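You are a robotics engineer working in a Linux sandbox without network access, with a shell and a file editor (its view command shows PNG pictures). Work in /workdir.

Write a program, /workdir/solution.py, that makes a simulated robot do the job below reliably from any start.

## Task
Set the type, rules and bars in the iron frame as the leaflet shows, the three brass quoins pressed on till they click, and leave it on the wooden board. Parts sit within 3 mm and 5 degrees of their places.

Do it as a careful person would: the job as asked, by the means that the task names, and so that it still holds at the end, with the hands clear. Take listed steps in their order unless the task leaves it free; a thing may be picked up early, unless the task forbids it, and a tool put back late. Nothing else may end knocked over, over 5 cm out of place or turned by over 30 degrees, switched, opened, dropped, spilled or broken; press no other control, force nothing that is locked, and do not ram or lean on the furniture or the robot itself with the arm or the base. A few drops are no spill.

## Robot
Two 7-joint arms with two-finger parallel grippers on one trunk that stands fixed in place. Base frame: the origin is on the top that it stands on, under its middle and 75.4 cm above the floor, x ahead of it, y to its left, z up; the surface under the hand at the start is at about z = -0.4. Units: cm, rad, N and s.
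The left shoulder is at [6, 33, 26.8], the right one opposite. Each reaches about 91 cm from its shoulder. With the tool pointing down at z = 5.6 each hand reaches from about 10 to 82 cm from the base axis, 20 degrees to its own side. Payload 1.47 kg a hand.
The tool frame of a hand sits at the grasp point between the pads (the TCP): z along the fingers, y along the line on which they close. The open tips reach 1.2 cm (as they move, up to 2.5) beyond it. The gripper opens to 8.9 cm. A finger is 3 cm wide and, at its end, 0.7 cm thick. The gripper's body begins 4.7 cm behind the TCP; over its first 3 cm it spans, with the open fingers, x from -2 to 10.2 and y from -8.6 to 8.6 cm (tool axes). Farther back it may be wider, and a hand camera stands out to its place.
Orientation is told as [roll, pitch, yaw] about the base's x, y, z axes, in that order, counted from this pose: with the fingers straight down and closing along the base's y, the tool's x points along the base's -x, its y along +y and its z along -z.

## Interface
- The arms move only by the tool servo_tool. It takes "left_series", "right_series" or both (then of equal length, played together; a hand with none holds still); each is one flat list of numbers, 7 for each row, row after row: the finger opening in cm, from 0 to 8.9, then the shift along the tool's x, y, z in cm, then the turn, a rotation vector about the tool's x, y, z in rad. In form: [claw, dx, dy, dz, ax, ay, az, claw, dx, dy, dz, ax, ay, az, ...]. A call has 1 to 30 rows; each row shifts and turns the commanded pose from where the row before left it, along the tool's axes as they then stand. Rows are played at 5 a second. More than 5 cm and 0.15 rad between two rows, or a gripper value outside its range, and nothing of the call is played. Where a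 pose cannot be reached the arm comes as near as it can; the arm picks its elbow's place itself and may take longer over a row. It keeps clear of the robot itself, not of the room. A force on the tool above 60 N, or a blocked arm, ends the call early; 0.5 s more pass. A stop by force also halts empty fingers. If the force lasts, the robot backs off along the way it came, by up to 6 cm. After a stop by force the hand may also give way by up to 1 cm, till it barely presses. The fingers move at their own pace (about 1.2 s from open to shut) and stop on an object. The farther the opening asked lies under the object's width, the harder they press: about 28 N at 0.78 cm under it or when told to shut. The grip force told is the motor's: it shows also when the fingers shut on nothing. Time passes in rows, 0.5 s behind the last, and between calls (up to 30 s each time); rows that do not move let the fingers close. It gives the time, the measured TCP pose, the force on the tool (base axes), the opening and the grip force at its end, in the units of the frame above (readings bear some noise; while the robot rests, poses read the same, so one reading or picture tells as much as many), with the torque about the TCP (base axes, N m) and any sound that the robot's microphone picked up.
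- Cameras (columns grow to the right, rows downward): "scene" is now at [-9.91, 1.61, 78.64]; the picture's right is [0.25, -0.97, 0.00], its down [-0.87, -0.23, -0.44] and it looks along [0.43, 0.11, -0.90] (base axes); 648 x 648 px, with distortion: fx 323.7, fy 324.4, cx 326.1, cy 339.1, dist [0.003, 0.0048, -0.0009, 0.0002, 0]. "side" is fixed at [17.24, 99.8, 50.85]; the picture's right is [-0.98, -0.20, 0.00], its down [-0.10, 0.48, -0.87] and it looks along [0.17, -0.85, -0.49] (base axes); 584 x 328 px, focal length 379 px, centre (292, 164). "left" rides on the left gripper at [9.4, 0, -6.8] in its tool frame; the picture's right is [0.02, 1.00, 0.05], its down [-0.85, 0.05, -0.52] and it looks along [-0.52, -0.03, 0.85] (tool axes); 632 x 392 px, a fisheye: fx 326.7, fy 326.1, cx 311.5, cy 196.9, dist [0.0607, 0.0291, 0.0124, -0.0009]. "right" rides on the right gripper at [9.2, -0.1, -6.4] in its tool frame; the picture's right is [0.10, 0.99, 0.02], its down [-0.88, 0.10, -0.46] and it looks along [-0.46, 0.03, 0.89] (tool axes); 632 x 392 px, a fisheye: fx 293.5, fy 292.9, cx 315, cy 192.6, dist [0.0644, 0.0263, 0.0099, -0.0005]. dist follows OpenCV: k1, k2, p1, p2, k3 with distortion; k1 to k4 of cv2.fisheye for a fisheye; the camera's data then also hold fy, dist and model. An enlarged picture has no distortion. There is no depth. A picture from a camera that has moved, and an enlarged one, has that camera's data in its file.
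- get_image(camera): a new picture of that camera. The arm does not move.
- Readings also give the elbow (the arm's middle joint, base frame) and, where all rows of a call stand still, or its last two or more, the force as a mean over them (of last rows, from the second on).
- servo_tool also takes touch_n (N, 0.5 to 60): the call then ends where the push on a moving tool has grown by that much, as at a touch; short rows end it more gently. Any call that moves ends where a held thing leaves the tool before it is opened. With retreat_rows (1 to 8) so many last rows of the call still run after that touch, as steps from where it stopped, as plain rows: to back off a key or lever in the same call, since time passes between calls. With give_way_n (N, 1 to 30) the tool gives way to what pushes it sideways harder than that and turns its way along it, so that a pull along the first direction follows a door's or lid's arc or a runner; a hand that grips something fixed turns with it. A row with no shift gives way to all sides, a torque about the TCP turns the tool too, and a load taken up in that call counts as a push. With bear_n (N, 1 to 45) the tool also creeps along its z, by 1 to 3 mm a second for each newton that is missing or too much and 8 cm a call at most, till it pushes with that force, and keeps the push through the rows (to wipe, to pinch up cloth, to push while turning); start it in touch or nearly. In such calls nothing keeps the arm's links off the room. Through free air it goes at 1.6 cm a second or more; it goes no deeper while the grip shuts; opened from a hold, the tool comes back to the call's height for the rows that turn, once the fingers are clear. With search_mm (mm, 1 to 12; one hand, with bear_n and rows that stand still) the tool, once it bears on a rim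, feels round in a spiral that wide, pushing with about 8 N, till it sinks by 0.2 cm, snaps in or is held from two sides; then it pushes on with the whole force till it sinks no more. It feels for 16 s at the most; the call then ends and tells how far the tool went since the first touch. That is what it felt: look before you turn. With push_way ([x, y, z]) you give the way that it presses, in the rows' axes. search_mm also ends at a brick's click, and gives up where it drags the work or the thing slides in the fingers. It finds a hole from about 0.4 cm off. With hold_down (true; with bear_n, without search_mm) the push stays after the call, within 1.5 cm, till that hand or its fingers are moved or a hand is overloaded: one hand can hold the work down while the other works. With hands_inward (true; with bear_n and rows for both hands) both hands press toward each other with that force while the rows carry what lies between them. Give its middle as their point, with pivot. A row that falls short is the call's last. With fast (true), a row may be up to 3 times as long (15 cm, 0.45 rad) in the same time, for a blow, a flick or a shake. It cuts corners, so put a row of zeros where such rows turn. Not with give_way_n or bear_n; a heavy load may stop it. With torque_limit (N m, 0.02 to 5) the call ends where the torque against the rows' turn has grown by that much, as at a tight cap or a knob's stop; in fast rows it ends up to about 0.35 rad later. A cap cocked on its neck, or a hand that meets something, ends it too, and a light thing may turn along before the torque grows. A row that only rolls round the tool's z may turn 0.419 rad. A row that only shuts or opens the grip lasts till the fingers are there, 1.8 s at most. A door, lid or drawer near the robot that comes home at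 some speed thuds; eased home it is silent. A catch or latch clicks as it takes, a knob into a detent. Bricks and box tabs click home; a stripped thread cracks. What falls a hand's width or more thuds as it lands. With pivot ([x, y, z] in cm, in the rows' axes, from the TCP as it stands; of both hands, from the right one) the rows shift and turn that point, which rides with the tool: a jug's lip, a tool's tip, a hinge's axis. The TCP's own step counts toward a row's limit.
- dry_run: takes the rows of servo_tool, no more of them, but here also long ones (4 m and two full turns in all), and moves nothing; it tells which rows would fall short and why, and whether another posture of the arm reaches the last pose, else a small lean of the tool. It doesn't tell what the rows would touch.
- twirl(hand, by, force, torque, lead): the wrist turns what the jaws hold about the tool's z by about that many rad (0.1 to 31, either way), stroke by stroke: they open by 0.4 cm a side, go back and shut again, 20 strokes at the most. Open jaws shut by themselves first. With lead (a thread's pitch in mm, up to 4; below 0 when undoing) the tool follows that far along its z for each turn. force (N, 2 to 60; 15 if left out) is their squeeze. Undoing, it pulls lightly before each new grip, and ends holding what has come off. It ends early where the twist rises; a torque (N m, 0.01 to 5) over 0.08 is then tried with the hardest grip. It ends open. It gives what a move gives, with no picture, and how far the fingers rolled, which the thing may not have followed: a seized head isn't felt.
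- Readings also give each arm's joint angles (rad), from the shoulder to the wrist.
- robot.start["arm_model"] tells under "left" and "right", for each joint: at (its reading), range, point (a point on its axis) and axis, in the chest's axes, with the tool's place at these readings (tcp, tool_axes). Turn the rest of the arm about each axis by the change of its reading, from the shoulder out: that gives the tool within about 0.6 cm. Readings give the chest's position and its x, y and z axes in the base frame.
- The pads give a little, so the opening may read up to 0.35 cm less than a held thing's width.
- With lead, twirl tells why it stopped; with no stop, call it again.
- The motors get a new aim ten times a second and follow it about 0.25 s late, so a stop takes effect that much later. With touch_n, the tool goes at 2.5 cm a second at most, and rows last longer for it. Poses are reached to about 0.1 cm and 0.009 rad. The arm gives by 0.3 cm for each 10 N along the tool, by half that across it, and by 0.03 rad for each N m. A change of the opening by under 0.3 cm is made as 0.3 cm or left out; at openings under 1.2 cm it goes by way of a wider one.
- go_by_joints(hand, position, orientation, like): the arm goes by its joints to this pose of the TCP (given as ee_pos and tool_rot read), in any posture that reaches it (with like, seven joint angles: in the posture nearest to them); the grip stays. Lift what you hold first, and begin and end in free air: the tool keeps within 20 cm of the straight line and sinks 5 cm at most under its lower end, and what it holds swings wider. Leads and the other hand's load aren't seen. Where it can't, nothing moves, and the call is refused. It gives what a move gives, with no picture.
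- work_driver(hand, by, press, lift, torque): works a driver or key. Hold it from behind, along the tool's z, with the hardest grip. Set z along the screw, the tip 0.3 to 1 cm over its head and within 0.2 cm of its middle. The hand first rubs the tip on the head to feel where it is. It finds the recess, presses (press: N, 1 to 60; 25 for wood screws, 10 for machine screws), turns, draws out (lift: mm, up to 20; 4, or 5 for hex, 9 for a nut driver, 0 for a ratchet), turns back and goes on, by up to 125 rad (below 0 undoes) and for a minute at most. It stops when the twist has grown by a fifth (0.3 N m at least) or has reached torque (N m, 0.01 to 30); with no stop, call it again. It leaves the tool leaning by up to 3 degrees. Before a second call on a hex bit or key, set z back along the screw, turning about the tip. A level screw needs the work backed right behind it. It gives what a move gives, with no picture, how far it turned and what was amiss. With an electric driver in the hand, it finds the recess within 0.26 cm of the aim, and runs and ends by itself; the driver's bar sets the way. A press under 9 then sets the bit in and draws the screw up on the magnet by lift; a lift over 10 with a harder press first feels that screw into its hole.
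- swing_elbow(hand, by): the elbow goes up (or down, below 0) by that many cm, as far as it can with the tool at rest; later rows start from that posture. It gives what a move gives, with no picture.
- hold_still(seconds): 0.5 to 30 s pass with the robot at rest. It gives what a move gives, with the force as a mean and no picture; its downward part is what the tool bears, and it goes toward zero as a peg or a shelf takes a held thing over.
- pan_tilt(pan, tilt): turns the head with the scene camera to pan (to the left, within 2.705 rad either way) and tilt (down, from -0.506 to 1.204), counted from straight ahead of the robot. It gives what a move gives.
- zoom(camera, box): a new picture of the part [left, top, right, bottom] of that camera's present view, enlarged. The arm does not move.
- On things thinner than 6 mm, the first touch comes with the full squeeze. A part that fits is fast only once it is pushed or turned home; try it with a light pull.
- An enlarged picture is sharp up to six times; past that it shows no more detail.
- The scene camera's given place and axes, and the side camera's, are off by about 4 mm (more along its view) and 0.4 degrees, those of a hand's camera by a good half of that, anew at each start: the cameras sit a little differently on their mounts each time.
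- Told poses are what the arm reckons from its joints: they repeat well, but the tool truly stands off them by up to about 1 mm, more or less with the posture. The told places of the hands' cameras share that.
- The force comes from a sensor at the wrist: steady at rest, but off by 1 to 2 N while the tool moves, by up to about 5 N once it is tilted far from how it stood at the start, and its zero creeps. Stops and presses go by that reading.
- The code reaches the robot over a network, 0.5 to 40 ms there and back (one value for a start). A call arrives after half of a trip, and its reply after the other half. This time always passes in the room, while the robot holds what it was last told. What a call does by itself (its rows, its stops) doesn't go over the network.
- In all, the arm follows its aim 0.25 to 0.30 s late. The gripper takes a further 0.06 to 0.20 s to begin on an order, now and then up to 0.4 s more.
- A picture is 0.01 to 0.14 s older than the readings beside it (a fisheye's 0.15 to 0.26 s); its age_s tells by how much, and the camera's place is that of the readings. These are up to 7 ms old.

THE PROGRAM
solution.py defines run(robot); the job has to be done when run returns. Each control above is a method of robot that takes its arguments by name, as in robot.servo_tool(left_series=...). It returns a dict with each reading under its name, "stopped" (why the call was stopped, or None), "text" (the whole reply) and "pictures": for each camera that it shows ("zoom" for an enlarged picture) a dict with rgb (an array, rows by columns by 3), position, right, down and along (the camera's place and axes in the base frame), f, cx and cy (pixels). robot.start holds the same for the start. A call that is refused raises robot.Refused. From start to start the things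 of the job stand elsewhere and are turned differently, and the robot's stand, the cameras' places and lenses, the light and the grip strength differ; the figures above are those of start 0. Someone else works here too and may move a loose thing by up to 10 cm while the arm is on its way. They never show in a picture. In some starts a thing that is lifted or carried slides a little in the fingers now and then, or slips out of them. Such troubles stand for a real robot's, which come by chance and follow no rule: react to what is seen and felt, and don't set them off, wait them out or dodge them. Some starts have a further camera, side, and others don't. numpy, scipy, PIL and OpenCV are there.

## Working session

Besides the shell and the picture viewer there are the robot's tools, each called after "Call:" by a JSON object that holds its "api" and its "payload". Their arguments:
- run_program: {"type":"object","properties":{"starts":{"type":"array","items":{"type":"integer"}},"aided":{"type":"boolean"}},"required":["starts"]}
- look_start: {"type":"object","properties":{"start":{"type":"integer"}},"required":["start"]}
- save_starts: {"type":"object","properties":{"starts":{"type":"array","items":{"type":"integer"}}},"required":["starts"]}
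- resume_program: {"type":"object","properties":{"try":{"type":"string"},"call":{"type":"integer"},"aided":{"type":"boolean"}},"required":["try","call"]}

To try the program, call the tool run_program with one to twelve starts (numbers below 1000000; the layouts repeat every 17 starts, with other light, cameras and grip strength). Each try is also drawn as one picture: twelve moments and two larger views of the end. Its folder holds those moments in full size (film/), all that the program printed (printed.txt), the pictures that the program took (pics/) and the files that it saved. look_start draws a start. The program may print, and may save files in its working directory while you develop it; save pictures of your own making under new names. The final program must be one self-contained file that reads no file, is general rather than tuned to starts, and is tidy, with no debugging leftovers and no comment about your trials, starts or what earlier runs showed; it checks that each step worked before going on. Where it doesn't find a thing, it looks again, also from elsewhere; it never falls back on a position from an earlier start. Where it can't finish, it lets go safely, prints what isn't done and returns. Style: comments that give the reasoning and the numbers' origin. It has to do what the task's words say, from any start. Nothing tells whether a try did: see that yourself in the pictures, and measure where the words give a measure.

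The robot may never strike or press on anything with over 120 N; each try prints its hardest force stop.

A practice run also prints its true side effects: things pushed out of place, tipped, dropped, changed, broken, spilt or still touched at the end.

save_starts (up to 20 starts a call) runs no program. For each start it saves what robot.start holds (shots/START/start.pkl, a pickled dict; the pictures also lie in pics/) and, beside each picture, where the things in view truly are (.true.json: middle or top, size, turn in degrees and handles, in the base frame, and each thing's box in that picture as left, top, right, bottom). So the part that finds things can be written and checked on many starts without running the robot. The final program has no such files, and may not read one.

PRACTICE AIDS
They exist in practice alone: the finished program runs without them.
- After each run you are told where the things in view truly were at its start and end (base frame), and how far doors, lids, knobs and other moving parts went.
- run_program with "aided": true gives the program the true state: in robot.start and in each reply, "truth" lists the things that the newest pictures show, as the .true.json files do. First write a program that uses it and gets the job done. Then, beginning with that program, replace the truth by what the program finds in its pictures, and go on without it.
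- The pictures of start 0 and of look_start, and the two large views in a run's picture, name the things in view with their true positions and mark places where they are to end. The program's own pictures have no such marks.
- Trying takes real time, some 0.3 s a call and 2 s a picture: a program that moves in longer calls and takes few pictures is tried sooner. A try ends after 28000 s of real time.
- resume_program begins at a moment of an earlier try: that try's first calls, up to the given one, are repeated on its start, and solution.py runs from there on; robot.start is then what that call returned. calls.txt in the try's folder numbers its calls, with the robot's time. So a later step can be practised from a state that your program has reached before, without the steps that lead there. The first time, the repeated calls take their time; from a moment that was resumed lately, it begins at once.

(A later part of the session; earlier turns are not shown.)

```bash
cd /workdir && cat src/g_job.py
```

```text
# ---------------------------------------------------------------- the job

OVERHANG = 1.75         # of a rule past the line: room for the fingers, yet short of the pin
RIM = FRAME_SIZE[2] - BED


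class Job(Handler):
    """Sets the parts one after the other."""

    # -- bringing a part into the frame

    def bring(self, home):
        """Carry the held part over its place.

        Gives the tool's pose there, and the two ways home: along the closing line and across it.
        """
        grasp, part = self.held
        self.follow_frame(grasp.arm, self.carry(self.frame @ shifted(home, (0.8, -0.8, 0))))
        tool = self.frame @ home @ inverse(part.pose)
        return tool, *sorted((self.frame[:3, :3] @ way for way in HOMEWARD),
                             key=lambda way: -abs(way @ tool[:3, 1]))

    def set_down(self, home):
        """Stand the held type or rule as near its place as leaves the fingers room."""
        (arm, _, width, _, _), part = self.held

        def merit(pose):
            boxes = [part.shape.box(pose @ part.pose), *finger_boxes(pose, width + RELEASE, width)]
            return min(least_gap(boxes, solids, sideways=True), spare) - 0.03 * abs(pose - tool).sum()

        asides = [OVERHANG - 0.15] if part.kind == "rule" else np.arange(0.25, 2.4, 0.1)
        for spare in (0.22, 0.45, 0.7):
            tool, closing, across = self.bring(home)
            solids = self.solids(tool[:3, 3], 14)
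            down = max((shifted(tool, -back * closing - aside * across)
                        for back in np.arange(1.1, 2.6, 0.05) for aside in asides), key=merit)
            if self.lower(shifted(down, -0.15 * across)) < 0.8:
                break
        else:
            raise Trouble(f"the {part.kind} does not come down to the frame's floor")
        if part.kind in TYPE:
            # Up to the neighbour, but for the fingers: rising, they would roll it over if they touched.
            start = shifted(arm.aim, 0.06 * Z)
            for slide in np.linspace(spare + 0.15, 0, 9):
                end = shifted(start, slide * across)
                if least_gap(finger_boxes(end, width), solids, sideways=True) > 0.28:
                    break
            arm.move(end, step=0.15, touch_n=TOUCH)
        return self.release(BED)

    def lay_bar(self, home):
        """Lay a bar down far end first, since no finger fits between it and the type.

        The near end is let go with the tips just over the type; the edge that
        already stands on the floor keeps the bar from rolling over.
        """
        (arm, _, width, _, _), part = self.held
        for spare in (0.5, 0.9):
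            tool, closing, across = self.bring(home)
            ends = apply(self.frame @ home, np.outer((-0.5, 0.5), X * part.shape.size[0]))
            far, near = sorted(ends, key=lambda end: -np.linalg.norm(end - tool[:3, 3]))
            step = make_pose(far, turn(0.004 * unit(np.cross(near - far, Z)))) @ make_pose(-far)
            while min(box.foot for box in finger_boxes(tool, width)) < far[2] + TYPE_HIGH + 0.1:
                tool = step @ tool
            down = shifted(tool, 0.05 * Z - 0.35 * closing - spare * across)
            arm.move(shifted(down, Z * 3.5), step=1.5)
            arm.move(down, step=0.3, touch_n=TOUCH)
            if not arm.holds(width):
                raise Trouble(f"the {part.kind} left the fingers")
            if arm.pose[2, 3] - down[2, 3] < 0.4:
                return self.release(BED)
        raise Trouble(f"the {part.kind} does not come down beside the type")

    # -- sliding it home

    def offsets(self, part, place):
        """How far a part in the frame still has to go along the two ways home, and its twist."""
        pose = inverse(self.frame) @ part.pose
        twist = part.shape.period and wrap(yaw_of(pose) - yaw_of(place.pose), part.shape.period)
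        return HOMEWARD @ (place.pose - pose)[:3, 3], twist

    def able(self, arm, options):
        """Of (cost, pose) options the cheapest in reach, and the arm for it: this one, if it can."""
        for arm in sorted(self.arms, key=lambda other: other is not arm):
            for _, pose in sorted(options, key=lambda option: option[0] + arm.effort(option[1])):
                if self.reaches(arm, pose):
                    self.make_way(arm)
                    return arm, pose
        raise Trouble("no hand reaches that place in the frame")

    def stroke(self, arm, part, place):
        """The arm, start, way, run-up and length of the next push, with the inside of one finger.

        The hand is tipped so that the other finger passes over the type, and only
        the edge of the tip bears on the part, low enough not to topple it.
        """
        gaps, twist = self.offsets(part, place)
        # A twisted part is squared against the neighbour along its longer side.
        long_side = abs(place.pose[:2, :2]) @ part.shape.size[:2]
        which = np.argmax(gaps + abs(twist) * long_side[::-1] / 2)
        way, box = self.frame[:3, :3] @ HOMEWARD[which], part.box()
        aside, lead = np.cross(way, Z), 0.3 + FINGER_HALF * abs(twist)
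        behind = np.r_[box.middle[:2], box.foot] - way * (long_side[which] / 2 + lead)
        solids, options = self.solids(box.middle, 12, part), {-1: [], 1: []}
        play = 2.0 if long_side[1 - which] > 5 else 1.2
        for side, (high, tip), shift in itertools.product(
                (-1, 1), ((0.45, 0.31), (0.9, 0.26), (1.25, 0.2), (1.85, 0.15)),
                np.arange(-play, play + 0.1, 0.2)):
            if high > part.shape.size[2]:
                continue
            axes = turn(aside * tip) @ tool_axes(np.arctan2(-side * way[0], side * way[1]))
            edge = behind + Z * high + aside * shift
            start = make_pose(edge - axes @ (0, -side * WIDE / 2, tip_reach(WIDE)), axes)
            room = min(least_gap(finger_boxes(shifted(start, way * gone), WIDE), solids, True)
                       for gone in (0, max(0, lead + gaps[which] - 0.3)))
            options[side].append((0.2 * (high ** 2 + abs(shift)) - 5 * min(room, 0.25), start))
        options = [min(sided, key=lambda option: option[0]) for sided in options.values()]
        return *self.able(arm, options), way, lead, gaps[which]

    def push(self, arm, part, place):
        arm, start, way, lead, gap = self.stroke(arm, part, place)
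        if arm.travel(shifted(start, Z * 2.4), start[2, 3] + 3.5, WIDE):
            arm.move(start, step=0.5, touch_n=TOUCH)
        if mismatch(arm.pose, start)[0] > 0.35:
            raise Trouble(f"the finger did not get behind the {part.kind}")
        if arm.reply["stopped"]:
            arm.rise(0.1)       # it is deep enough, but must not scrape along what it has met
            start = arm.aim
        end = shifted(start, way * (lead + gap + 0.12))
        arm.move(shifted(end, -0.4 * way), end, step=(0.35, 0.15), touch_n=TOUCH)
        part.pose = shifted(part.pose, way * min(gap, (arm.pose - start)[:3, 3] @ way - lead))
        back = shifted(arm.aim, -0.3 * way)
        arm.move(back, shifted(back, Z * 3.5), step=1.5, rest=2)
        return arm

    def end_grip(self, arm, rule):
        """The arm and its pose for holding the last 1.3 cm of a rule, with the tips on the rim."""
        outward = rule.pose[:3, 0] * np.sign(rule.pose[:3, 0] @ self.frame[:3, 0])
        spot = (rule.pose[:3, 3] + outward * (rule.shape.size[0] / 2 + FINGER_HALF - 1.3)
                + Z * (RIM + tip_reach(1)))
        return self.able(arm, [(0, make_pose(spot, tool_axes(yaw_of(rule.pose) + yaw)))
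                               for yaw in (0, PI)])

    def draw_up(self, arm, rule, place):
        """A rule topples if it is pushed far sideways, so it is drawn up to the line by its end."""
        (along, across), twist = self.offsets(rule, place)
        (arm, tool), width = self.end_grip(arm, rule), rule.shape.size[1]
        arm.travel(shifted(tool, Z * 1.5), tool[2, 3] + 2.5, width + 1)
        arm.grip(width + 1)
        arm.move(tool, step=0.2, touch_n=TOUCH)
        arm.grip(width - SQUEEZE / 2)
        if not arm.holds(width):
            raise Trouble("the fingers did not close on the rule's end")
        out = make_pose(arm.aim[:3, 3] + self.frame[:3, 0] * (OVERHANG - along) + Z * 0.1,
                        turn(-Z * twist) @ tool[:3, :3])
        rule.pose = self.frame @ shifted(place.pose, X * OVERHANG)
        way = self.frame[:3, 1]
        end = shifted(out, way * ((rule.pose - out)[:3, 3] @ way + 0.05))
        arm.move(out, shifted(end, -0.3 * way), end, step=(0.3, 0.3, 0.12), touch_n=TOUCH)
        arm.grip(width + 0.6)
        arm.move(shifted(arm.aim, Z * 2.5), step=1.0)
        return arm

    def slide_home(self, arm, part, place):
        """Push the part towards the red corner till it is seen to be in its place."""
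        self.subject = part
        for pushes in range(7):
            gaps, _ = self.offsets(part, place)
            if not pushes or part.kind == "rule":
                far = part.kind == "rule" and gaps[1] > 0.55
                arm, over = self.end_grip(arm, part) if far else self.stroke(arm, part, place)[:2]
                arm.travel(shifted(over, Z * 3.5), over[2, 3] + 3.5, WIDE)
            view = arm.look()
            self.follow_frame(arm, view)
            if not (self.measure(arm, view, part, 0.4) or self.measure(arm, view, part, 2)):
                raise Trouble(f"the {part.kind} is not where it was put")
            gaps, twist = self.offsets(part, place)
            log("    GAPS", part.kind, gaps.round(2), np.degrees(twist).round(1))
            # Two thirds of the 3 mm and half of the 5 degrees allowed; the rest is for the camera.
            # What has been pushed against its neighbours again and again may use all of it.
            slack = 0.2 if pushes < 5 else 0.32
            if abs(gaps).max() < slack and abs(twist) < slack / 5 and (pushes or part.shape.ink):
                self.loose.remove(part)
                self.set[place] = Part(part.kind, inverse(self.frame) @ part.pose)
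                if any(self.disturbed([view], part.box())):
                    self.check_set(self.look_around(part.pose[:3, 3])[1], part.box())
                return
            if part.kind == "rule" and gaps[1] > 0.55:
                arm = self.draw_up(arm, part, place)
            else:
                arm = self.push(arm, part, place)
        raise Trouble(f"the {part.kind} does not go home")

    # -- locking up

    def put_on_pin(self, home):
        """The hole takes the pin from 1.5 mm off, so tries 2 mm apart leave no gap."""
        (arm, _, width, _, _), part = self.held
        self.follow_frame(arm, self.carry(self.frame @ home))
        seat = self.frame @ home @ inverse(part.pose)
        tries = [0.2 * np.array([i + j / 2, j * 0.87, 0]) for i in range(-2, 3) for j in range(-2, 3)]
        arm.move(shifted(seat, Z * 3), step=1.5)
        for offset in sorted(tries, key=np.linalg.norm)[:19]:
            arm.move(shifted(seat, offset + Z * 1.9), step=1.0)
            arm.move(shifted(seat, offset - Z * 0.2), step=0.2, touch_n=TOUCH)
            log("    QUOIN", offset.round(2), round(arm.pose[2, 3] - seat[2, 3], 2))
            if not arm.holds(width):
                raise Trouble("the quoin left the fingers")
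            if arm.pose[2, 3] - seat[2, 3] < 0.45:
                return self.release(BED, 0.6)
            arm.rise(0.6)
        raise Trouble("the quoin does not find its pin")

    def press_home(self, arm, part, place, clicks):
        """The pads cannot pass on enough force, so the shut fingertips press on the knob."""
        self.subject = part
        knob = apply(self.frame @ place.pose, Z * (place.shape.size[2] + tip_reach(0)))
        knob = make_pose(knob, tool_axes(heading_of(arm.aim)))
        arm.travel(shifted(knob, Z * 1.2), knob[2, 3] + 1.2, 0)
        arm.grip(0)
        for most in (44, 50):       # a push fit takes up to 42 N
            if arm.clicks == clicks:
                if arm.move(shifted(knob, -Z * 0.4), step=0.15, touch_n=TOUCH):
                    raise Trouble("the quoin is not on its pin")
                log("    PRESS", round(arm.pose[2, 3] - knob[2, 3], 2))
                arm.press(most)
                arm.move(shifted(knob, Z * 1.2), step=0.6)
        arm.rise(2)
        if arm.clicks == clicks:
            raise Trouble("the quoin does not click")
        self.loose.remove(part)
        self.set[place] = place

    # -- the steps

    def fetch(self, parts, place):
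        """Take whichever of the parts the fingers can get at."""
        goals = [self.frame @ place.pose @ flat_pose(0, 0, 0, yaw)
                 for yaw in np.arange(0, 6, place.shape.period or PI / 3)]
        for part in parts[:-1]:
            try:
                return self.take(part, goals)
            except Hemmed:
                continue
        return self.take(parts[-1], goals)

    def nearly_home(self, part, place):
        gaps, twist = self.offsets(part, place)
        near = abs(gaps).max() < 0.4 if part.kind == "quoin" else abs(gaps - 1).max() < 1.5
        return near and abs(twist) < 0.3 and part.face_up() and self.lies_flat(part)

    def advance(self, place, anew):
        """Do the next thing towards filling the place; `anew` takes up even a part that is near it."""
        parts = sorted((part for part in self.loose if part.kind == place.kind),
                       key=lambda part: mismatch(part.pose, self.frame)[0])
        if not parts:
            return self.search(place.kind, self.frame[:3, 3])
        inside = Box(self.frame, (*CORNER, 0), (*-CORNER, 9))
        strays = [part for part in self.loose if part.box().gap(inside) < 0]
        part = min(parts, key=lambda part: (not self.nearly_home(part, place), part not in strays))
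        for other in strays:
            if other is not part:
                return self.move_aside(other)
        if not part.face_up():
            return self.move_aside(part, turning=True)
        if self.nearly_home(part, place) and not anew:
            arm = self.nearest_arm(part.pose[:3, 3])
            clicks = arm.clicks
        else:
            grasp = self.fetch(strays or [part for part in parts if part.face_up()], place)
            arm, clicks = grasp.arm, grasp.arm.clicks
            put = {"wood": self.set_down, "hardwood": self.lay_bar, "brass": self.put_on_pin}
            part = put[place.shape.stuff](inverse(self.frame) @ grasp.goal)
        if place.kind == "quoin":
            return self.press_home(arm, part, place, clicks)
        return self.slide_home(arm, part, place)

    def open_places(self):
        return [place for place in PLACES if place not in self.set]

    def work(self):
        """Fill the places in order, giving up on one after a dozen moves."""
        moves, troubles, upset = Counter(), Counter(), False
        while self.open_places() and moves[self.open_places()[0]] < 12:
            place = self.open_places()[0]
            log("=====", place.kind, moves[place])
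            try:
                if upset:
                    self.recover()
                    upset = False
                    continue
                if not moves[place]:
                    for arm in self.arms:
                        arm.mishaps = []
                try:
                    self.advance(place, anew=troubles[place] % 3 == 2)
                except Hemmed:
                    self.make_room(self.subject)
            except Trouble as trouble:
                print(trouble)
                troubles[place] += 1
                upset = True
            moves[place] += 1


def run(robot):
    job = Job(robot)
    try:
        job.get_ready()
        job.work()
    except (Trouble, Lost, robot.Refused) as reason:
        print(reason)
    job.let_go()
    if job.open_places():
        print("Not set:", ", ".join(place.kind for place in job.open_places()))
    else:
        print("The forme is set and all three quoins have clicked.")
```

```bash
cd /workdir && cat src/a_head.py src/b_shapes.py
```

```text
"""Set the letterpress forme "OPEN STUDIO" in the iron frame and lock it with the quoins.

Every part is found by matching the edges of its solid model in the pictures.
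A finger needs room beside the part that it holds, so a part is set down a
finger's thickness short of its place and then slid home towards the frame's red
corner, which squares it up against its neighbours.  Lengths are in cm, angles
in rad, forces in N; a pose is a 4 x 4 matrix in the robot's base frame.
"""
import itertools
import re
from collections import Counter, namedtuple

import cv2
import numpy as np
from scipy import fft
from scipy.spatial.transform import Rotation

PI = np.pi
X, Y, Z = np.eye(3)


# ---------------------------------------------------------------- geometry

def turn(vector):
    """The rotation matrix of a rotation vector."""
    return cv2.Rodrigues(np.asarray(vector, float))[0]


def make_pose(position=(0, 0, 0), axes=np.eye(3)):
    pose = np.eye(4)
    pose[:3, :3], pose[:3, 3] = axes, position
    return pose


def flat_pose(x, y, z, yaw=0.0):
    return make_pose((x, y, z), turn(Z * yaw))


def inverse(pose):
    return make_pose(-pose[:3, 3] @ pose[:3, :3], pose[:3, :3].T)


def apply(pose, points):
    return np.asarray(points, float) @ pose[:3, :3].T + pose[:3, 3]


def shifted(pose, shift):
    return make_pose(pose[:3, 3] + shift, pose[:3, :3])


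def yaw_of(pose):
    return np.arctan2(pose[1, 0], pose[0, 0])


def wrap(angle, period=2 * PI):
    return (angle + period / 2) % period - period / 2


def mismatch(one, two):
    """The distance and the angle between two poses."""
    return (np.linalg.norm(one[:3, 3] - two[:3, 3]),
            Rotation.from_matrix(one[:3, :3].T @ two[:3, :3]).magnitude())


def unit(vectors):
    return vectors / np.maximum(np.linalg.norm(vectors, axis=-1, keepdims=True), 1e-9)


class Box:
    """A solid block between the corners `low` and `high`, given in the axes of `pose`."""

    def __init__(self, pose, low, high):
        low, high = np.array(low, float), np.array(high, float)
        self.axes = pose[:3, :3]
        self.middle = apply(pose, (low + high) / 2)
        self.half = abs(high - low) / 2
        self.foot, self.top = self.middle[2] + np.array([-1, 1]) * (abs(self.axes[2]) @ self.half)

    def upper_face(self):
        """Which of its axes stands most nearly upright, that axis pointing up, and the height."""
        k = np.argmax(abs(self.axes[2]))
        return k, self.axes[:, k] * np.sign(self.axes[2, k]), 2 * self.half[k]

    def corners(self):
        signs = np.array(list(itertools.product((-1, 1), repeat=3)))
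        return self.middle + (signs * self.half) @ self.axes.T

    def gap(self, other):
        return least_gap([self], [other])

    def distance(self, points):
        outside = abs((points - self.middle) @ self.axes) - self.half
        return np.linalg.norm(np.maximum(outside, 0), axis=-1)

    def hides(self, eye, points):
        """Which sight lines pass through the block before they reach their points."""
        start = (eye - self.middle) @ self.axes
        rays = (points - eye) @ self.axes + 1e-9
        one, two = (-self.half - start) / rays, (self.half - start) / rays
        enter, leave = np.minimum(one, two).max(-1), np.maximum(one, two).min(-1)
        return (enter < leave) & (enter < 1) & (enter > 0)


def least_gap(boxes, others, sideways=False):
    """The least clearance between two groups of blocks; below 0 they overlap.

    Each pair is measured along the way that parts it best: across a face, or across two edges.
    With `sideways`, what passes over a thing by a millimetre counts as well clear of it.
    """
    if not others:
        return 99.0
    (a, at_a, half_a), (b, at_b, half_b) = (
        map(np.array, zip(*((box.axes.T, box.middle, box.half) for box in group)))
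        for group in (boxes, others))
    a, b = np.broadcast_arrays(a[:, None], b)
    across = unit(np.cross(a.repeat(3, 2), np.tile(b, (3, 1))) + 1e-6)
    ways = np.concatenate([a, b, across], 2).swapaxes(2, 3)
    gaps = (abs((at_b - at_a[:, None])[:, :, None] @ ways)
            - half_a[:, None, None] @ abs(a @ ways) - half_b[:, None] @ abs(b @ ways)).max((2, 3))
    if sideways:
        gaps += 9 * np.greater.outer([box.foot for box in boxes], [box.top + 0.09 for box in others])
    return gaps.min()


# ---------------------------------------------------------------- the kit
# Sizes of the kit's parts, measured on them and on the leaflet's view from above.
# A part's own origin is the middle of its foot.

BODY, TYPE_HIGH, LINE = 2.0, 2.33, 4.2      # a block's height, that with its relief, its length
FRAME_SIZE, WALL, BED = (22.2, 16.9, 2.0), 1.4, 0.5     # BED: thickness of the frame's floor
BOARD_HALF, BOARD_THICK = np.array([41, 15]), 0.9
CORNER = np.array([WALL - FRAME_SIZE[0] / 2, FRAME_SIZE[1] / 2 - WALL])    # inside the red mark
HOMEWARD = np.array([-X, Y])        # the ways to that corner, in the frame's axes
PINS = [(-6.44, -6.04), (3.16, -6.04), (8.66, 1.61)]
PIN_RADIUS, PIN_HIGH = 0.23, 0.95
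QUOIN_PROFILE = [(0.75, 0.0), (0.98, 0.95), (0.98, 1.68), (0.68, 1.68), (0.68, 3.1)]  # radius, z


def rounded(x, y, r, quarters):
    """Corner arcs of radius r of the rectangle +-x, +-y; quarter 0 is the upper right one."""
    points = []
    for q in quarters:
        sx, sy = ((1, 1), (-1, 1), (-1, -1), (1, -1))[q]
        points += [(sx * (x - r) + r * np.cos(a), sy * (y - r) + r * np.sin(a))
                   for a in (q + np.linspace(0, 1, 5)) * PI / 2]
    return points


def with_half_turn(points):
    return points + [(-x, -y) for x, y in points]


def rectangle(x, y):
    return with_half_turn([(x, -y), (x, y)])


# Block width and the outlines of the mirrored relief, which lies to the left of each outline.
TYPE = {
    "star": (2.1, [with_half_turn([(.85, 0), (.32, .34), (0, 1.5), (-.32, .34)])]),
    "N": (3.3, [with_half_turn([(-1.45, 1.8), (-1.45, -1.8), (-.73, -1.8), (.83, .65),
                                (.83, -1.8)])]),
    "E": (2.5, [[(-1.05, 1.8), (-1.05, 1.18), (.43, 1.18), (.43, .31), (-.74, .31), (-.74, -.31),
                 (.43, -.31), (.43, -1.18), (-1.05, -1.18), (-1.05, -1.8), (1.05, -1.8),
                 (1.05, 1.8)]]),
    "P": (2.8, [[(1.2, 1.8), (-.1, 1.8), (-.75, 1.6), (-1.2, 1.02), (-1.2, .27), (-.75, -.32),
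                 (-.1, -.53), (.58, -.53), (.58, -1.8), (1.2, -1.8)],
                [(.58, 1.18), (.58, .09), (-.05, .09), (-.4, .22), (-.58, .48), (-.58, .8),
                 (-.4, 1.06), (-.05, 1.18)]]),
    "O": (3.2, [rounded(1.4, 1.8, 1.17, (0, 1, 2, 3)),
                rounded(.78, 1.18, .55, (0, 1, 2, 3))[::-1]]),
    "I": (1.4, [rectangle(.32, 1.8)]),
    "D": (3.1, [rounded(1.35, 1.8, 1.17, (1, 2)) + [(1.35, -1.8), (1.35, 1.8)],
                (rounded(.73, 1.18, .55, (1, 2)) + [(.73, -1.18), (.73, 1.18)])[::-1]]),
    "U": (3.0, [[(-.68, 1.8), (-1.3, 1.8)] + rounded(1.3, 1.8, 1.17, (2, 3))
                + [(1.3, 1.8), (.68, 1.8)] + rounded(.68, 1.18, .55, (2, 3))[::-1]]),
    "T": (2.75, [[(1.18, 1.8), (-1.18, 1.8), (-1.18, 1.18), (-.31, 1.18), (-.31, -1.8),
                  (.31, -1.8), (.31, 1.18), (1.18, 1.18)]]),
    "S": (2.55, [with_half_turn([(.69, 1.59), (.02, 1.8), (-.61, 1.63), (-1, 1.2), (-1.07, .95),
                                 (-.48, .77), (-.28, 1.11), (0, 1.18), (.29, 1.09), (.45, .87),
                                 (.44, .65), (.13, .45), (-.67, .13), (-1.06, -.41),
                                 (-1.06, -1.07)])]),
}


class Shape:
    """A solid, as points along its edges.

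    Each point has the normals of the two faces that meet there and shows when the
    number of those that face the camera lies in its range.  `marked` points outline
    the relief, whose `ink` ("dark" or "red") tells which way the colour changes.
    """

    def __init__(self, size, stuff, ink=None, period=PI):
        self.size, self.stuff, self.ink = np.array(size, float), stuff, ink
        self.period = period        # the turn after which it looks the same; 0 if it is round
        self.slender, self.rows = size[0] > 5 * size[1], []

    def line(self, a, b, one, two, facing=(1, 2), marked=False, count=None):
        a, b = np.array(a, float), np.array(b, float)
        # Short edges get more than their share of points: they alone tell where a bar ends.
        count = count or int(np.clip(np.linalg.norm(b - a) / 0.45, 6, 24))
        for share in (np.arange(count) + 0.5) / count:
            self.rows.append([*(a + (b - a) * share), *unit(b - a), *one, *two, *facing, marked])

    def sides(self, outline):
        corners = np.c_[outline, np.zeros(len(outline))]
        for a, b in zip(corners, np.roll(corners, -1, 0)):
            yield a, b, np.cross(unit(b - a), Z)

    def block(self, high):
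        for a, b, out in self.sides(rectangle(*self.size[:2] / 2)):
            self.line(a + Z * high, b + Z * high, Z, out)
            self.line(a, b, -Z, out)
            self.line(b, b + Z * high, out, unit(b - a), facing=(1, 1), count=3)
        return self

    def relief(self, outlines, low, high):
        # Where the relief's flank shows, its colour ends at the foot, elsewhere at the top.
        for a, b, out in itertools.chain(*map(self.sides, outlines)):
            count = int(np.clip(round(np.linalg.norm(b - a) / 0.22), 1, 30))
            self.line(a + Z * high, b + Z * high, Z, -out, (2, 2), True, count)
            self.line(a + Z * low, b + Z * low, Z, out, (2, 2), True, count)
        return self

    def finish(self):
        self.rows = np.array(self.rows)
        return self

    def edges(self, pose, eye):
        """The edge points that face the eye: places, directions, and which are marked."""
        sight = apply(inverse(pose), eye) - self.rows[:, :3]
        facing = sum((sight * self.rows[:, k:k + 3]).sum(1) > 0 for k in (6, 9))
        rows = self.rows[(facing >= self.rows[:, 12]) & (facing <= self.rows[:, 13])]
        return apply(pose, rows[:, :3]), rows[:, 3:6] @ pose[:3, :3].T, rows[:, 14] > 0

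    def box(self, pose, grow=0.0):
        return Box(pose, self.size * (-.5, -.5, 0) - grow, self.size * (.5, .5, 1) + grow)


def frame_shape():
    shape = Shape(FRAME_SIZE, "iron", "red", 2 * PI).block(FRAME_SIZE[2])
    top = Z * FRAME_SIZE[2]
    for a, b, out in shape.sides(rectangle(*abs(CORNER))):
        shape.line(a + top, b + top, Z, Z)
        shape.line(a + Z * BED, b + Z * BED, Z, -out, facing=(2, 2))
    mark = np.array(rectangle(1.45, 0.52)) + (-9.6, 7.75)
    return shape.relief([mark], top[2], top[2]).finish()


def quoin_shape(facets=24):
    radius, high = np.max(QUOIN_PROFILE, 0)
    shape = Shape((2 * radius, 2 * radius, high), "brass", period=0)
    for k in range(facets):
        before, out, after = (turn(Z * 2 * PI * (k + d) / facets) @ X for d in (-.5, 0, .5))
        along = np.cross(Z, out) * 0.05
        for (r0, z0), (r1, z1) in zip(QUOIN_PROFILE, QUOIN_PROFILE[1:]):
            if z1 > z0:
                slope = Z * (r0 - r1) / (z1 - z0)
                shape.line(out * r0 + Z * z0, out * r1 + Z * z1, before + slope, after + slope,
                           facing=(1, 1), count=4)
        # The knob, whose top is bevelled, hides the far side of the lower rims.
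        rims = [*QUOIN_PROFILE[:3:2], (0.62, high)]
        for (r, z), face in zip(rims, (out - 0.3 * Z, out + 0.15 * Z, Z)):
            shape.line(out * r + Z * z - along, out * r + Z * z + along, face, face, count=1)
    return shape.finish()


def make_shapes():
    shapes = {"frame": frame_shape(), "quoin": quoin_shape()}
    for name, (width, outlines) in TYPE.items():
        shape = Shape((width, LINE, TYPE_HIGH), "wood", "red" if name == "star" else "dark",
                      PI if name in ("star", "N", "O", "I", "S") else 2 * PI)
        shapes[name] = shape.block(BODY).relief(outlines, BODY, TYPE_HIGH).finish()
    rule = Shape((16.0, 0.8, TYPE_HIGH), "wood", "red").block(BODY)
    shapes["rule"] = rule.relief([rectangle(7.88, 0.18)], BODY, TYPE_HIGH).finish()
    for name, length in (("long bar", 16.0), ("short bar", 10.8)):
        shapes[name] = Shape((length, 1.2, 1.7), "hardwood").block(1.7).finish()
    return shapes


SHAPES = make_shapes()
```

```bash
cd /workdir && cat src/c_vision.py
```

```text
# ---------------------------------------------------------------- seeing
# Pictures are kept as logarithms, so that neither exposure nor colour cast
# changes the step across an edge.

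EDGE_STEP = 0.035       # the slope per pixel that counts as half an edge
# Brightness, warmth and redness.  Hue counts for more: the bars are as bright as the board.
TONES = np.float32([[1 / 3, 1 / 3, 1 / 3], [.8, 0, -.8], [1.4, -2.8, 1.4]]).T
# Weights of red, green and blue that make a step from wood to ink about as large as that.
# The letters are glossy: darker than the wood as a rule, but greyer or brighter where they glare.
INK = {"dark": np.float32([[-.42, -.16, .06], [-1, 0, .8], [-.4, 0, .6]]).T,
       "red": np.float32([[.9, -1.5, .6]]).T}

SURE, LIKELY = 0.64, 0.42       # scores for finding a thing anew, and again where it was expected


class View:
    """A picture with its camera's geometry; `blocks` are solids known to be in the way."""

    def __init__(self, picture, blocks=()):
        self.picture, self.blocks = picture, list(blocks)
        self.log = np.log(cv2.GaussianBlur(np.float32(picture["rgb"]), (0, 0), 0.7) + 20)
        self.correct(np.zeros(6))

    def correct(self, error):
        """Allow for the camera's error on its mount: a shift and a turn, in its own axes."""
        axes = np.array([self.picture[k] for k in ("right", "down", "along")], float).T
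        self.eye = np.array(self.picture["position"], float) + axes @ error[:3]
        self.axes = axes @ turn(error[3:])

    def project(self, points):
        return to_pixels(self.picture, (points - self.eye) @ self.axes)

    def covers(self, points, margin=3):
        pixels = self.project(points)
        limit = np.array(self.log.shape[1::-1]) - 1 - margin
        return ((pixels > margin) & (pixels < limit)).all(-1)

    def sees(self, points, blocks=()):
        seen = self.covers(points)
        for block in [*self.blocks, *blocks]:
            seen &= ~block.hides(self.eye, points)
        return seen

    def sample(self, pixels):
        return cv2.remap(self.log, np.float32(pixels), None, cv2.INTER_LINEAR,
                         borderMode=cv2.BORDER_REPLICATE)

    def colours(self, points):
        return self.sample(self.project(points)[None])[0]

    def scale(self, point):
        """Pixels per cm at that point."""
        return self.picture["f"] / np.linalg.norm(point - self.eye)


def to_pixels(camera, points):
    """Project points given in the camera's axes; enlarged pictures have no distortion."""
    flat = points[..., :2] / np.maximum(points[..., 2:], 1e-3)
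    if camera.get("model") == "fisheye":
        radius = np.maximum(np.linalg.norm(flat, axis=-1, keepdims=True), 1e-9)
        angle = np.arctan(radius)
        flat = flat * angle * np.polyval([*camera["dist"][::-1], 1], angle ** 2) / radius
    focal = (camera["f"], camera.get("fy", camera["f"]))
    return flat * focal + (camera["cx"] - 0.5, camera["cy"] - 0.5)


class Plan:
    """A square of a view, redrawn as seen from straight above at the height of `middle`."""
    CELL = 0.125

    def __init__(self, view, middle, half):
        self.view, self.middle = view, np.array(middle, float)
        self.n = fft.next_fast_len(int(2 * half / self.CELL))
        steps = (np.arange(self.n) - self.n // 2) * self.CELL
        self.grid = self.middle + np.stack([*np.meshgrid(steps, steps), np.zeros((self.n,) * 2)], -1)
        image = cv2.GaussianBlur(view.sample(view.project(self.grid)), (0, 0), 0.6)
        dx, dy = (cv2.Sobel(image, -1, a, 1 - a, scale=1 / 8) for a in (1, 0))
        self.slope = (dx + 1j * dy) * view.covers(self.grid)[..., None]
        self.spectra = {}

    def spectrum(self, ink):
        """Edge directions as complex numbers; doubled in angle where their sign is unknown."""
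        if ink not in self.spectra:
            if ink:
                slope = self.slope @ INK[ink][:, :2].mean(1)
                field = slope / np.hypot(abs(slope), 1.5 * EDGE_STEP)
            else:
                power = (abs(self.slope) ** 2).mean(-1)
                nearby = cv2.blur(power, (5, 5))
                field = (self.slope ** 2).mean(-1) / (np.maximum(power, 1.5 * nearby)
                                                      + (0.7 * EDGE_STEP) ** 2)
            self.spectra[ink] = fft.fft2(np.complex64(field))
        return self.spectra[ink]

    def match(self, shape, pose):
        """How well the shape's upper edges fit, for every shift of the pose across the plan."""
        eye, box = self.view.eye, shape.box(pose)
        _, up, high = box.upper_face()
        points, ways, marked = shape.edges(pose, eye)
        upper = ((points - box.middle) @ up > high / 2 - 0.6) & (abs(ways @ up) < 0.5)
        if not shape.period and abs(pose[2, 2]) < 0.7:
            upper[:] = True     # a round thing that lies has no upper edges
        points, ways, marked = points[upper], ways[upper], marked[upper]
        ways = unit(ways - (points - eye) * ways[:, 2:] / (points[:, 2:] - eye[2]))
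        points = eye + (points - eye) * (self.middle[2] - eye[2]) / (points[:, 2:] - eye[2])
        cells = np.rint((points - self.middle)[:, :2] / self.CELL).astype(int) % self.n
        inward = 1j * (ways[:, 0] + 1j * ways[:, 1])
        total = 0
        for ink, chosen, values in ((None, ~marked, inward ** 2), (shape.ink, marked, inward)):
            if chosen.any():
                stencil = np.zeros((self.n, self.n), np.complex64)
                np.add.at(stencil, (cells[chosen, 1], cells[chosen, 0]), values[chosen])
                total = total + self.spectrum(ink) * fft.fft2(stencil).conj()
        return fft.ifft2(total).real / len(points)


def resting(shape, axes, x, y, level):
    """The pose with these axes in which the shape's middle is over x, y and it lies on `level`."""
    box = shape.box(make_pose(axes=axes))
    return make_pose((x - box.middle[0], y - box.middle[1], level - box.foot), axes)


def levelled(shape, pose, level):
    """The nearest pose in which the shape lies flat on `level`."""
    box = shape.box(pose)
    axis = np.cross(box.upper_face()[1], Z)
    tipping = turn(unit(axis) * np.arcsin(np.linalg.norm(axis)))
    return resting(shape, tipping @ pose[:3, :3], *box.middle[:2], level)


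def guesses(views, shape, spot, reach, plans, lie=np.eye(3), yaws=None, most=4):
    """Likely poses, with rough scores, within `reach` of a spot at the height of the shape's foot."""
    box = shape.box(resting(shape, lie, *spot))
    _, up, high = box.upper_face()
    radius = np.linalg.norm((box.corners() - box.middle)[:, :2], axis=1).max()
    key = (round(box.middle[2] + up[2] * high / 2, 2), 3 * np.ceil(radius / 3))
    if key not in plans:
        plans[key] = [Plan(view, (spot[0], spot[1], key[0]), reach + key[1] + 0.3) for view in views]
    if yaws is None:
        # Steps in which the shape's farthest point moves by 3 mm.
        period = shape.period if abs(lie[2, 2]) > 0.99 else 2 * PI
        yaws = np.linspace(0, period, max(1, int(period * radius / 0.3)), endpoint=False)
    poses = [resting(shape, turn(Z * yaw) @ lie, *spot) for yaw in yaws]
    shifts = plans[key][0].grid - plans[key][0].middle
    top, which = np.zeros(shifts.shape[:2], np.float32), np.zeros(shifts.shape[:2], int)
    for k, pose in enumerate(poses):
        score = sum(plan.match(shape, pose) for plan in plans[key]) / len(views)
        which[score > top] = k
        top = np.maximum(top, score)
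    peaks = (top == cv2.dilate(top, np.ones((7, 7)))) & (top > 0.3 / len(views))
    peaks = map(tuple, np.argwhere(peaks & (abs(shifts).max(-1) <= reach)))
    return [(shifted(poses[which[cell]], shifts[cell]), top[cell])
            for cell in sorted(peaks, key=lambda cell: -top[cell])[:most]]


def trace(view, shape, pose, reach, blocks=(), fewest=12):
    """Look across each visible edge point for the edge in the picture, up to `reach` pixels off.

    Gives the points, their normals in the picture, the offsets found (pixels), how
    sure each edge is (0 to 1), which are marked, and the share of the shape in sight.
    """
    points, ways, marked = shape.edges(pose, view.eye)
    seen = view.sees(points, blocks)
    if seen.sum() < fewest:
        return None
    points, ways, marked = points[seen], ways[seen], marked[seen]
    pixels = view.project(points)
    along = unit(view.project(points + 0.01 * ways) - pixels)
    across = np.c_[along[:, 1], -along[:, 0]]
    offsets = np.arange(-np.ceil(2 * reach) - 3, np.ceil(2 * reach) + 4) / 2
    line = pixels[:, None] + offsets[:, None] * across[:, None]
    before, middle, after = (view.sample(line + k * along[:, None]) for k in (-1.5, 0, 1.5))
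    profile = (before + middle + after) / 3
    slope, askew = (profile[:, 4:] - profile[:, :-4]) / 2, (after - before)[:, 2:-2] / 3
    strength = np.linalg.norm(slope @ TONES, axis=-1) - np.linalg.norm(askew @ TONES, axis=-1)
    if marked.any():
        ink = INK[shape.ink]
        strength[marked] = (slope[marked] @ ink - abs(askew[marked] @ ink)).max(-1)
    strength /= EDGE_STEP
    left, here, right, offsets = strength[:, :-2], strength[:, 1:-1], strength[:, 2:], offsets[3:-3]
    crest = np.where((here >= left) & (here > right), np.maximum(here, 0), 0)
    pick = np.arange(len(points)), (crest ** 0.5 * np.exp(-(offsets / reach) ** 2)).argmax(1)
    bend = np.minimum(left + right - 2 * here, -1e-6)[pick]
    found = offsets[pick[1]] + np.clip(0.25 * (left - right)[pick] / bend, -0.25, 0.25)
    sure = crest[pick] ** 2 / (crest[pick] ** 2 + 0.5)
    return points, across, found, sure, marked, seen.mean()


def pixel_slopes(view, points, across):
    """How many pixels each point moves across its edge per cm along the base's axes."""
    pixels = view.project(points)
    return np.stack([((view.project(points + 0.01 * way) - pixels) * across).sum(1) / 0.01
                     for way in (X, Y, Z)], 1)


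# The motions that a fit may use, each a shift and a turn.
ANY_WAY = np.eye(6)
FLAT, ANY_HEIGHT = ANY_WAY[[0, 1, 5]], ANY_WAY[[0, 1, 2, 5]]


def refine(views, shape, pose, free=FLAT, blocks=(), reaches=(.22, .15, .1, .08)):
    """Draw the pose onto the edges in the views by the motions listed in `free`."""
    if not shape.period:
        spin = np.r_[0, 0, 0, pose[:3, 2]]
        free = free - np.outer(free @ spin, spin)
    for reach in reaches:
        middle = shape.box(pose).middle
        normal, wanted = 0.1 * np.eye(len(free)), np.zeros(len(free))
        for view in views:
            pixels = max(1.3, reach * view.scale(middle))
            traced = trace(view, shape, pose, pixels, blocks)
            if traced:
                points, across, found, sure, marked, _ = traced
                slopes = pixel_slopes(view, points, across)
                slopes = np.c_[slopes, np.cross(points - middle, slopes)] @ free.T
                weighted = slopes.T * sure * (1 + marked) / (1 + (1.5 * found / pixels) ** 2)
                normal += weighted @ slopes
                wanted += weighted @ found
        step = np.linalg.solve(normal, wanted) @ free
        pose = make_pose(middle + step[:3], turn(step[3:])) @ shifted(pose, -middle)
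    return pose


def right_colour(view, shape, pose, blocks):
    """Whether the faces in sight have roughly the colour of the shape's stuff."""
    if shape.period:
        box = Box(pose, shape.size * (-.5, -.5, 0), (*shape.size[:2] / 2, min(shape.size[2], BODY)))
        pairs = np.array(list(itertools.product(np.linspace(-.8, .8, 6), repeat=2)))
        spots = np.zeros((0, 3))
        for axis, sign in itertools.product(range(3), (-1, 1)):
            face = box.middle + (np.insert(pairs, axis, sign, 1) * box.half) @ box.axes.T
            spots = np.r_[spots, face[unit(view.eye - face) @ box.axes[:, axis] * sign > 0.2]]
    else:
        spots = apply(pose, list(itertools.product((-.4, 0, .4), (-.4, 0, .4), (.8, 1.6, 2.4, 3))))
    spots = spots[view.sees(spots, blocks)]
    if shape.stuff == "iron" or len(spots) < 5:
        return True
    red, green, blue = view.colours(spots).T
    # Iron and paper are grey, give or take 0.1 of colour cast; wood and brass are well beyond that.
    if shape.stuff == "hardwood":
        return np.percentile(red - green, 70) > 0.09
    return np.percentile(red - blue, 85) > 0.2


def judge(view, shape, pose, blocks=()):
    """From 0 to 1: how well the view bears out the shape at that pose."""
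    reach = max(1.3, 0.08 * view.scale(pose[:3, 3]))
    traced = trace(view, shape, pose, reach, blocks)
    if not traced:
        return 0.0
    points, _, found, sure, marked, in_sight = traced
    support = sure / (1 + (found / reach) ** 4)
    overall = np.mean([support[group].mean() for group in (marked, ~marked) if group.sum() > 5])
    # A thing that fits along its sides but lacks an end is a piece of something else.
    local = apply(inverse(pose), points)[:, :2] / shape.size[:2]
    side = np.c_[local, -local].argmax(1)
    weakest = min(support[side == k].mean() for k in range(4) if (side == k).sum() > 2)
    score = (0.75 * overall + 0.25 * weakest) * min(1.0, 0.6 + 0.7 * in_sight)
    # Glare takes the colour away, but then only a very good fit will do.
    return score if right_colour(view, shape, pose, blocks) else 0.6 * score


def in_sight(view, shape, pose, blocks=()):
    """The share of the shape's edges that the view would show."""
    return view.sees(shape.edges(pose, view.eye)[0], blocks).mean()


def fit_ends(view, shape, pose, blocks=()):
    """The long edges of a rule or bar fit anywhere along it; slide it to where its ends fit."""
    if not shape.slender:
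        return pose
    ends = Shape(shape.size, shape.stuff, shape.ink)
    ends.rows = shape.rows[abs(shape.rows[:, 3]) < 0.5]
    reach = max(1.3, 0.08 * view.scale(pose[:3, 3]))

    def evidence(shift):
        traced = trace(view, ends, pose @ flat_pose(shift, 0, 0), reach, blocks, fewest=4)
        if not traced:
            return -abs(shift)
        _, _, found, sure, marked, _ = traced
        return (sure ** 2 / (1 + (found / reach) ** 2) - 0.2) @ (1 + 3 * marked) - 0.4 * abs(shift)

    return pose @ flat_pose(max(np.linspace(-3, 3, 61), key=evidence), 0, 0)


def fit(view, shape, start, blocks=(), free=FLAT):
    """The pose near `start` that suits the view, and its score."""
    poses = [refine([view], shape, start, free, blocks)]
    slid = fit_ends(view, shape, poses[0], blocks)
    if mismatch(poses[0], slid)[0] > 0.05:
        poses.append(refine([view], shape, slid, free, blocks, reaches=(.1, .08)))
    return best((pose, judge(view, shape, pose, blocks)) for pose in poses)


def best(fits):
    """Of (thing, score) pairs, the one with the highest score."""
    return max(fits, key=lambda found: found[1], default=(None, 0.0))


def relocate(view, shape, pose, reach, blocks=(), free=FLAT, possible=lambda pose: True):
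    """The best possible fit, and its score, within `reach` and a few degrees of a known pose."""
    box = shape.box(pose)
    spot = (*box.middle[:2], box.foot)
    yaws = np.arange(-3, 4) * 0.25 / box.half.max() if shape.period else [0]
    starts = [(pose, 0)] + guesses([view], shape, spot, reach, {}, pose[:3, :3], yaws, most=3)
    fits = [fit(view, shape, start, blocks, free) for start, _ in starts]
    return best([(pose, 0.0)] + [found for found in fits if possible(found[0])])


def find_height(view, shape, pose, blocks=()):
    """Like relocate, for a camera that may be off by some 2 cm in any direction."""
    return best(relocate(view, shape, shifted(pose, Z * rise), 3, blocks, ANY_HEIGHT)
                for rise in np.linspace(-2.1, 2.1, 15))


def likeness(view, kind, pose, blocks):
    """The correlation between a letter's inked area and the colours on the block's top."""
    width, outlines = TYPE[kind]
    spots = list(itertools.product(np.linspace(-.47, .47, 20) * width, np.linspace(-2, 2, 28)))
    inked = sum(np.array([cv2.pointPolygonTest(np.float32(outline), spot, False) > 0
                          for spot in spots]) for outline in outlines) % 2
    points = apply(pose, np.c_[spots, np.full(len(spots), (BODY + TYPE_HIGH) / 2)])
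    seen = view.sees(points, blocks)
    if seen.sum() < 50:
        return 0.0
    colours, inked = view.colours(points[seen]) @ INK[SHAPES[kind].ink], inked[seen]
    return max(unit((colours - colours.mean(0)).T) @ unit(inked - inked.mean()))


def read_letter(view, pose, blocks):
    """Which letter stands there, and which way round: all of them are tried on the block."""
    readings = []
    for kind in TYPE:
        shape = SHAPES[kind]
        for yaw in np.arange(0, shape.period - 1, PI):
            found, score = fit(view, shape, pose @ flat_pose(0, 0, 0, yaw), blocks)
            readings.append(((kind, found), score + 2 * likeness(view, kind, found, blocks)))
    return best(readings)[0]


def swivelled(shape, pose, axes):
    """The pose turned about the shape's middle by a rotation in the shape's own axes."""
    middle = Z * shape.size[2] / 2
    return pose @ make_pose(middle - axes @ middle, axes)


def plainest(shape, pose):
    """Of the poses that look the same, the one with a bar's z upward or a quoin's y level."""
    if not shape.period:
        return swivelled(shape, pose, turn(Z * np.arctan2(pose[2, 1], pose[2, 0])))
    return swivelled(shape, pose, turn(X * PI)) if not shape.ink and pose[2, 2] < 0 else pose


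def find_fallen(views, kind, spot, reach, levels, solids, doubt):
    """The pose and score of a part that may lie on any face, lean, or rest on other things.

    Rough matches for a few ways of lying are fitted in three views; then the
    best of them are shaken at random, and turned onto other faces, to get better.
    `doubt` tells how much speaks against the part's filling a certain block of space.
    """
    shape, slender, chance = SHAPES[kind], SHAPES[kind].slender, np.random.default_rng(0)

    def around(pose):
        box = shape.box(pose)
        return [other for other in solids
                if other.distance(box.middle) < box.half.max() + 2 and other.gap(box) > -0.3]

    def settle(start, reaches=(.4, .28, .18, .12, .08)):
        blocks = around(start)
        pose = plainest(shape, refine(views, shape, start, ANY_WAY, blocks, reaches))
        score = np.sort([judge(view, shape, pose, blocks) for view in views]) @ (0.2, 0.4, 0.4)
        if kind in TYPE and score > LIKELY:     # the bare block fits as well upside down
            score += 0.4 * max([0] + [likeness(view, kind, pose, blocks) - 0.3 for view in views
                                      if unit(view.eye - pose[:3, 3]) @ pose[:3, 2] > 0.3])
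        return pose, score - doubt(shape.box(pose))

    def leading(fits, count):
        chosen = []
        for pose, _ in sorted(fits, key=lambda found: -found[1]):
            if len(chosen) < count and all(np.dot(mismatch(pose, other), (1, 4)) > 0.9
                                           for other in chosen):
                chosen.append(pose)
        return chosen

    ways = [X] if slender or not shape.period else [X, -X, Y, -Y]
    lies = [turn(way * angle) for way in ways for angle in (0.55, PI / 2)] + [np.eye(3), turn(X * PI)]
    fits = []
    for lie in lies[:-1] if slender else lies:
        starts = [(pose, score - 0.3 * doubt(shape.box(pose))) for level in levels
                  for pose, score in guesses(views, shape, (*spot[:2], level), reach, {}, lie, most=25)]
        fits += [settle(start) for start in leading(starts, 200 // len(lies))]
    faces = [axes for axes in Rotation.create_group("O").as_matrix()
             if not slender or abs(axes[0, 0]) > 0.5]
    wobble = (0.2, 0.03, 0.03) if slender else (0.2,) * 3
    for count in (12, 6, 3, 2):
        for pose in leading(fits, count):
            for axes in faces + [np.eye(3)] * 12:
                shaken = swivelled(shape, pose, axes @ turn(chance.normal(0, wobble)))
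                fits.append(settle(shifted(shaken, chance.normal(0, 0.11 * count ** 0.5, 3))))
            if slender:
                fits += [settle(fit_ends(view, shape, pose, around(pose)), (.12, .08))
                         for view in views]
    return best(fits)


def calibrate(views, pose, shift):
    """Fit a hand camera's mounting error and the frame's pose together; gives both and a score.

    The views look from different sides, so an error of the mount moves the frame
    differently in each.  The frame's height has to be known, by touch; the rest of
    `pose` is as the first view shows it, and `shift` is a first guess at the error.
    """
    shape, error = SHAPES["frame"], np.r_[shift, np.zeros(3)]
    pose = shifted(pose, views[0].axes @ shift * (1, 1, 0))
    prior = np.r_[0, 0, 0, [0.25 ** -2] * 3, [0.005 ** -2] * 3]    # told: some 2.5 mm, 0.25 degrees
    for reach in (.45, .3, .2, .15, .1, .1):
        normal, wanted = np.diag(prior + 1e-3), -prior * np.r_[0, 0, 0, error]
        for view in views:
            view.correct(error)
            pixels = max(1.5, reach * view.scale(pose[:3, 3]))
            points, across, found, sure, _, _ = trace(view, shape, pose, pixels)
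            slopes = pixel_slopes(view, points, across)
            slopes = np.c_[slopes[:, :2], np.cross(points - pose[:3, 3], slopes)[:, 2],
                           -slopes @ view.axes, -np.cross(points - view.eye, slopes) @ view.axes]
            # The points of one picture share the arm's error, so ten count as one.
            weighted = slopes.T * 0.1 * sure / (1 + (2 * found / pixels) ** 2)
            normal += weighted @ slopes
            wanted += weighted @ found
        step = np.linalg.solve(normal, wanted)
        pose = flat_pose(*(pose[:2, 3] + step[:2]), pose[2, 3], yaw_of(pose) + step[2])
        error += step[3:]
    return (error, pose), min(judge(view, shape, pose) for view in views)
```

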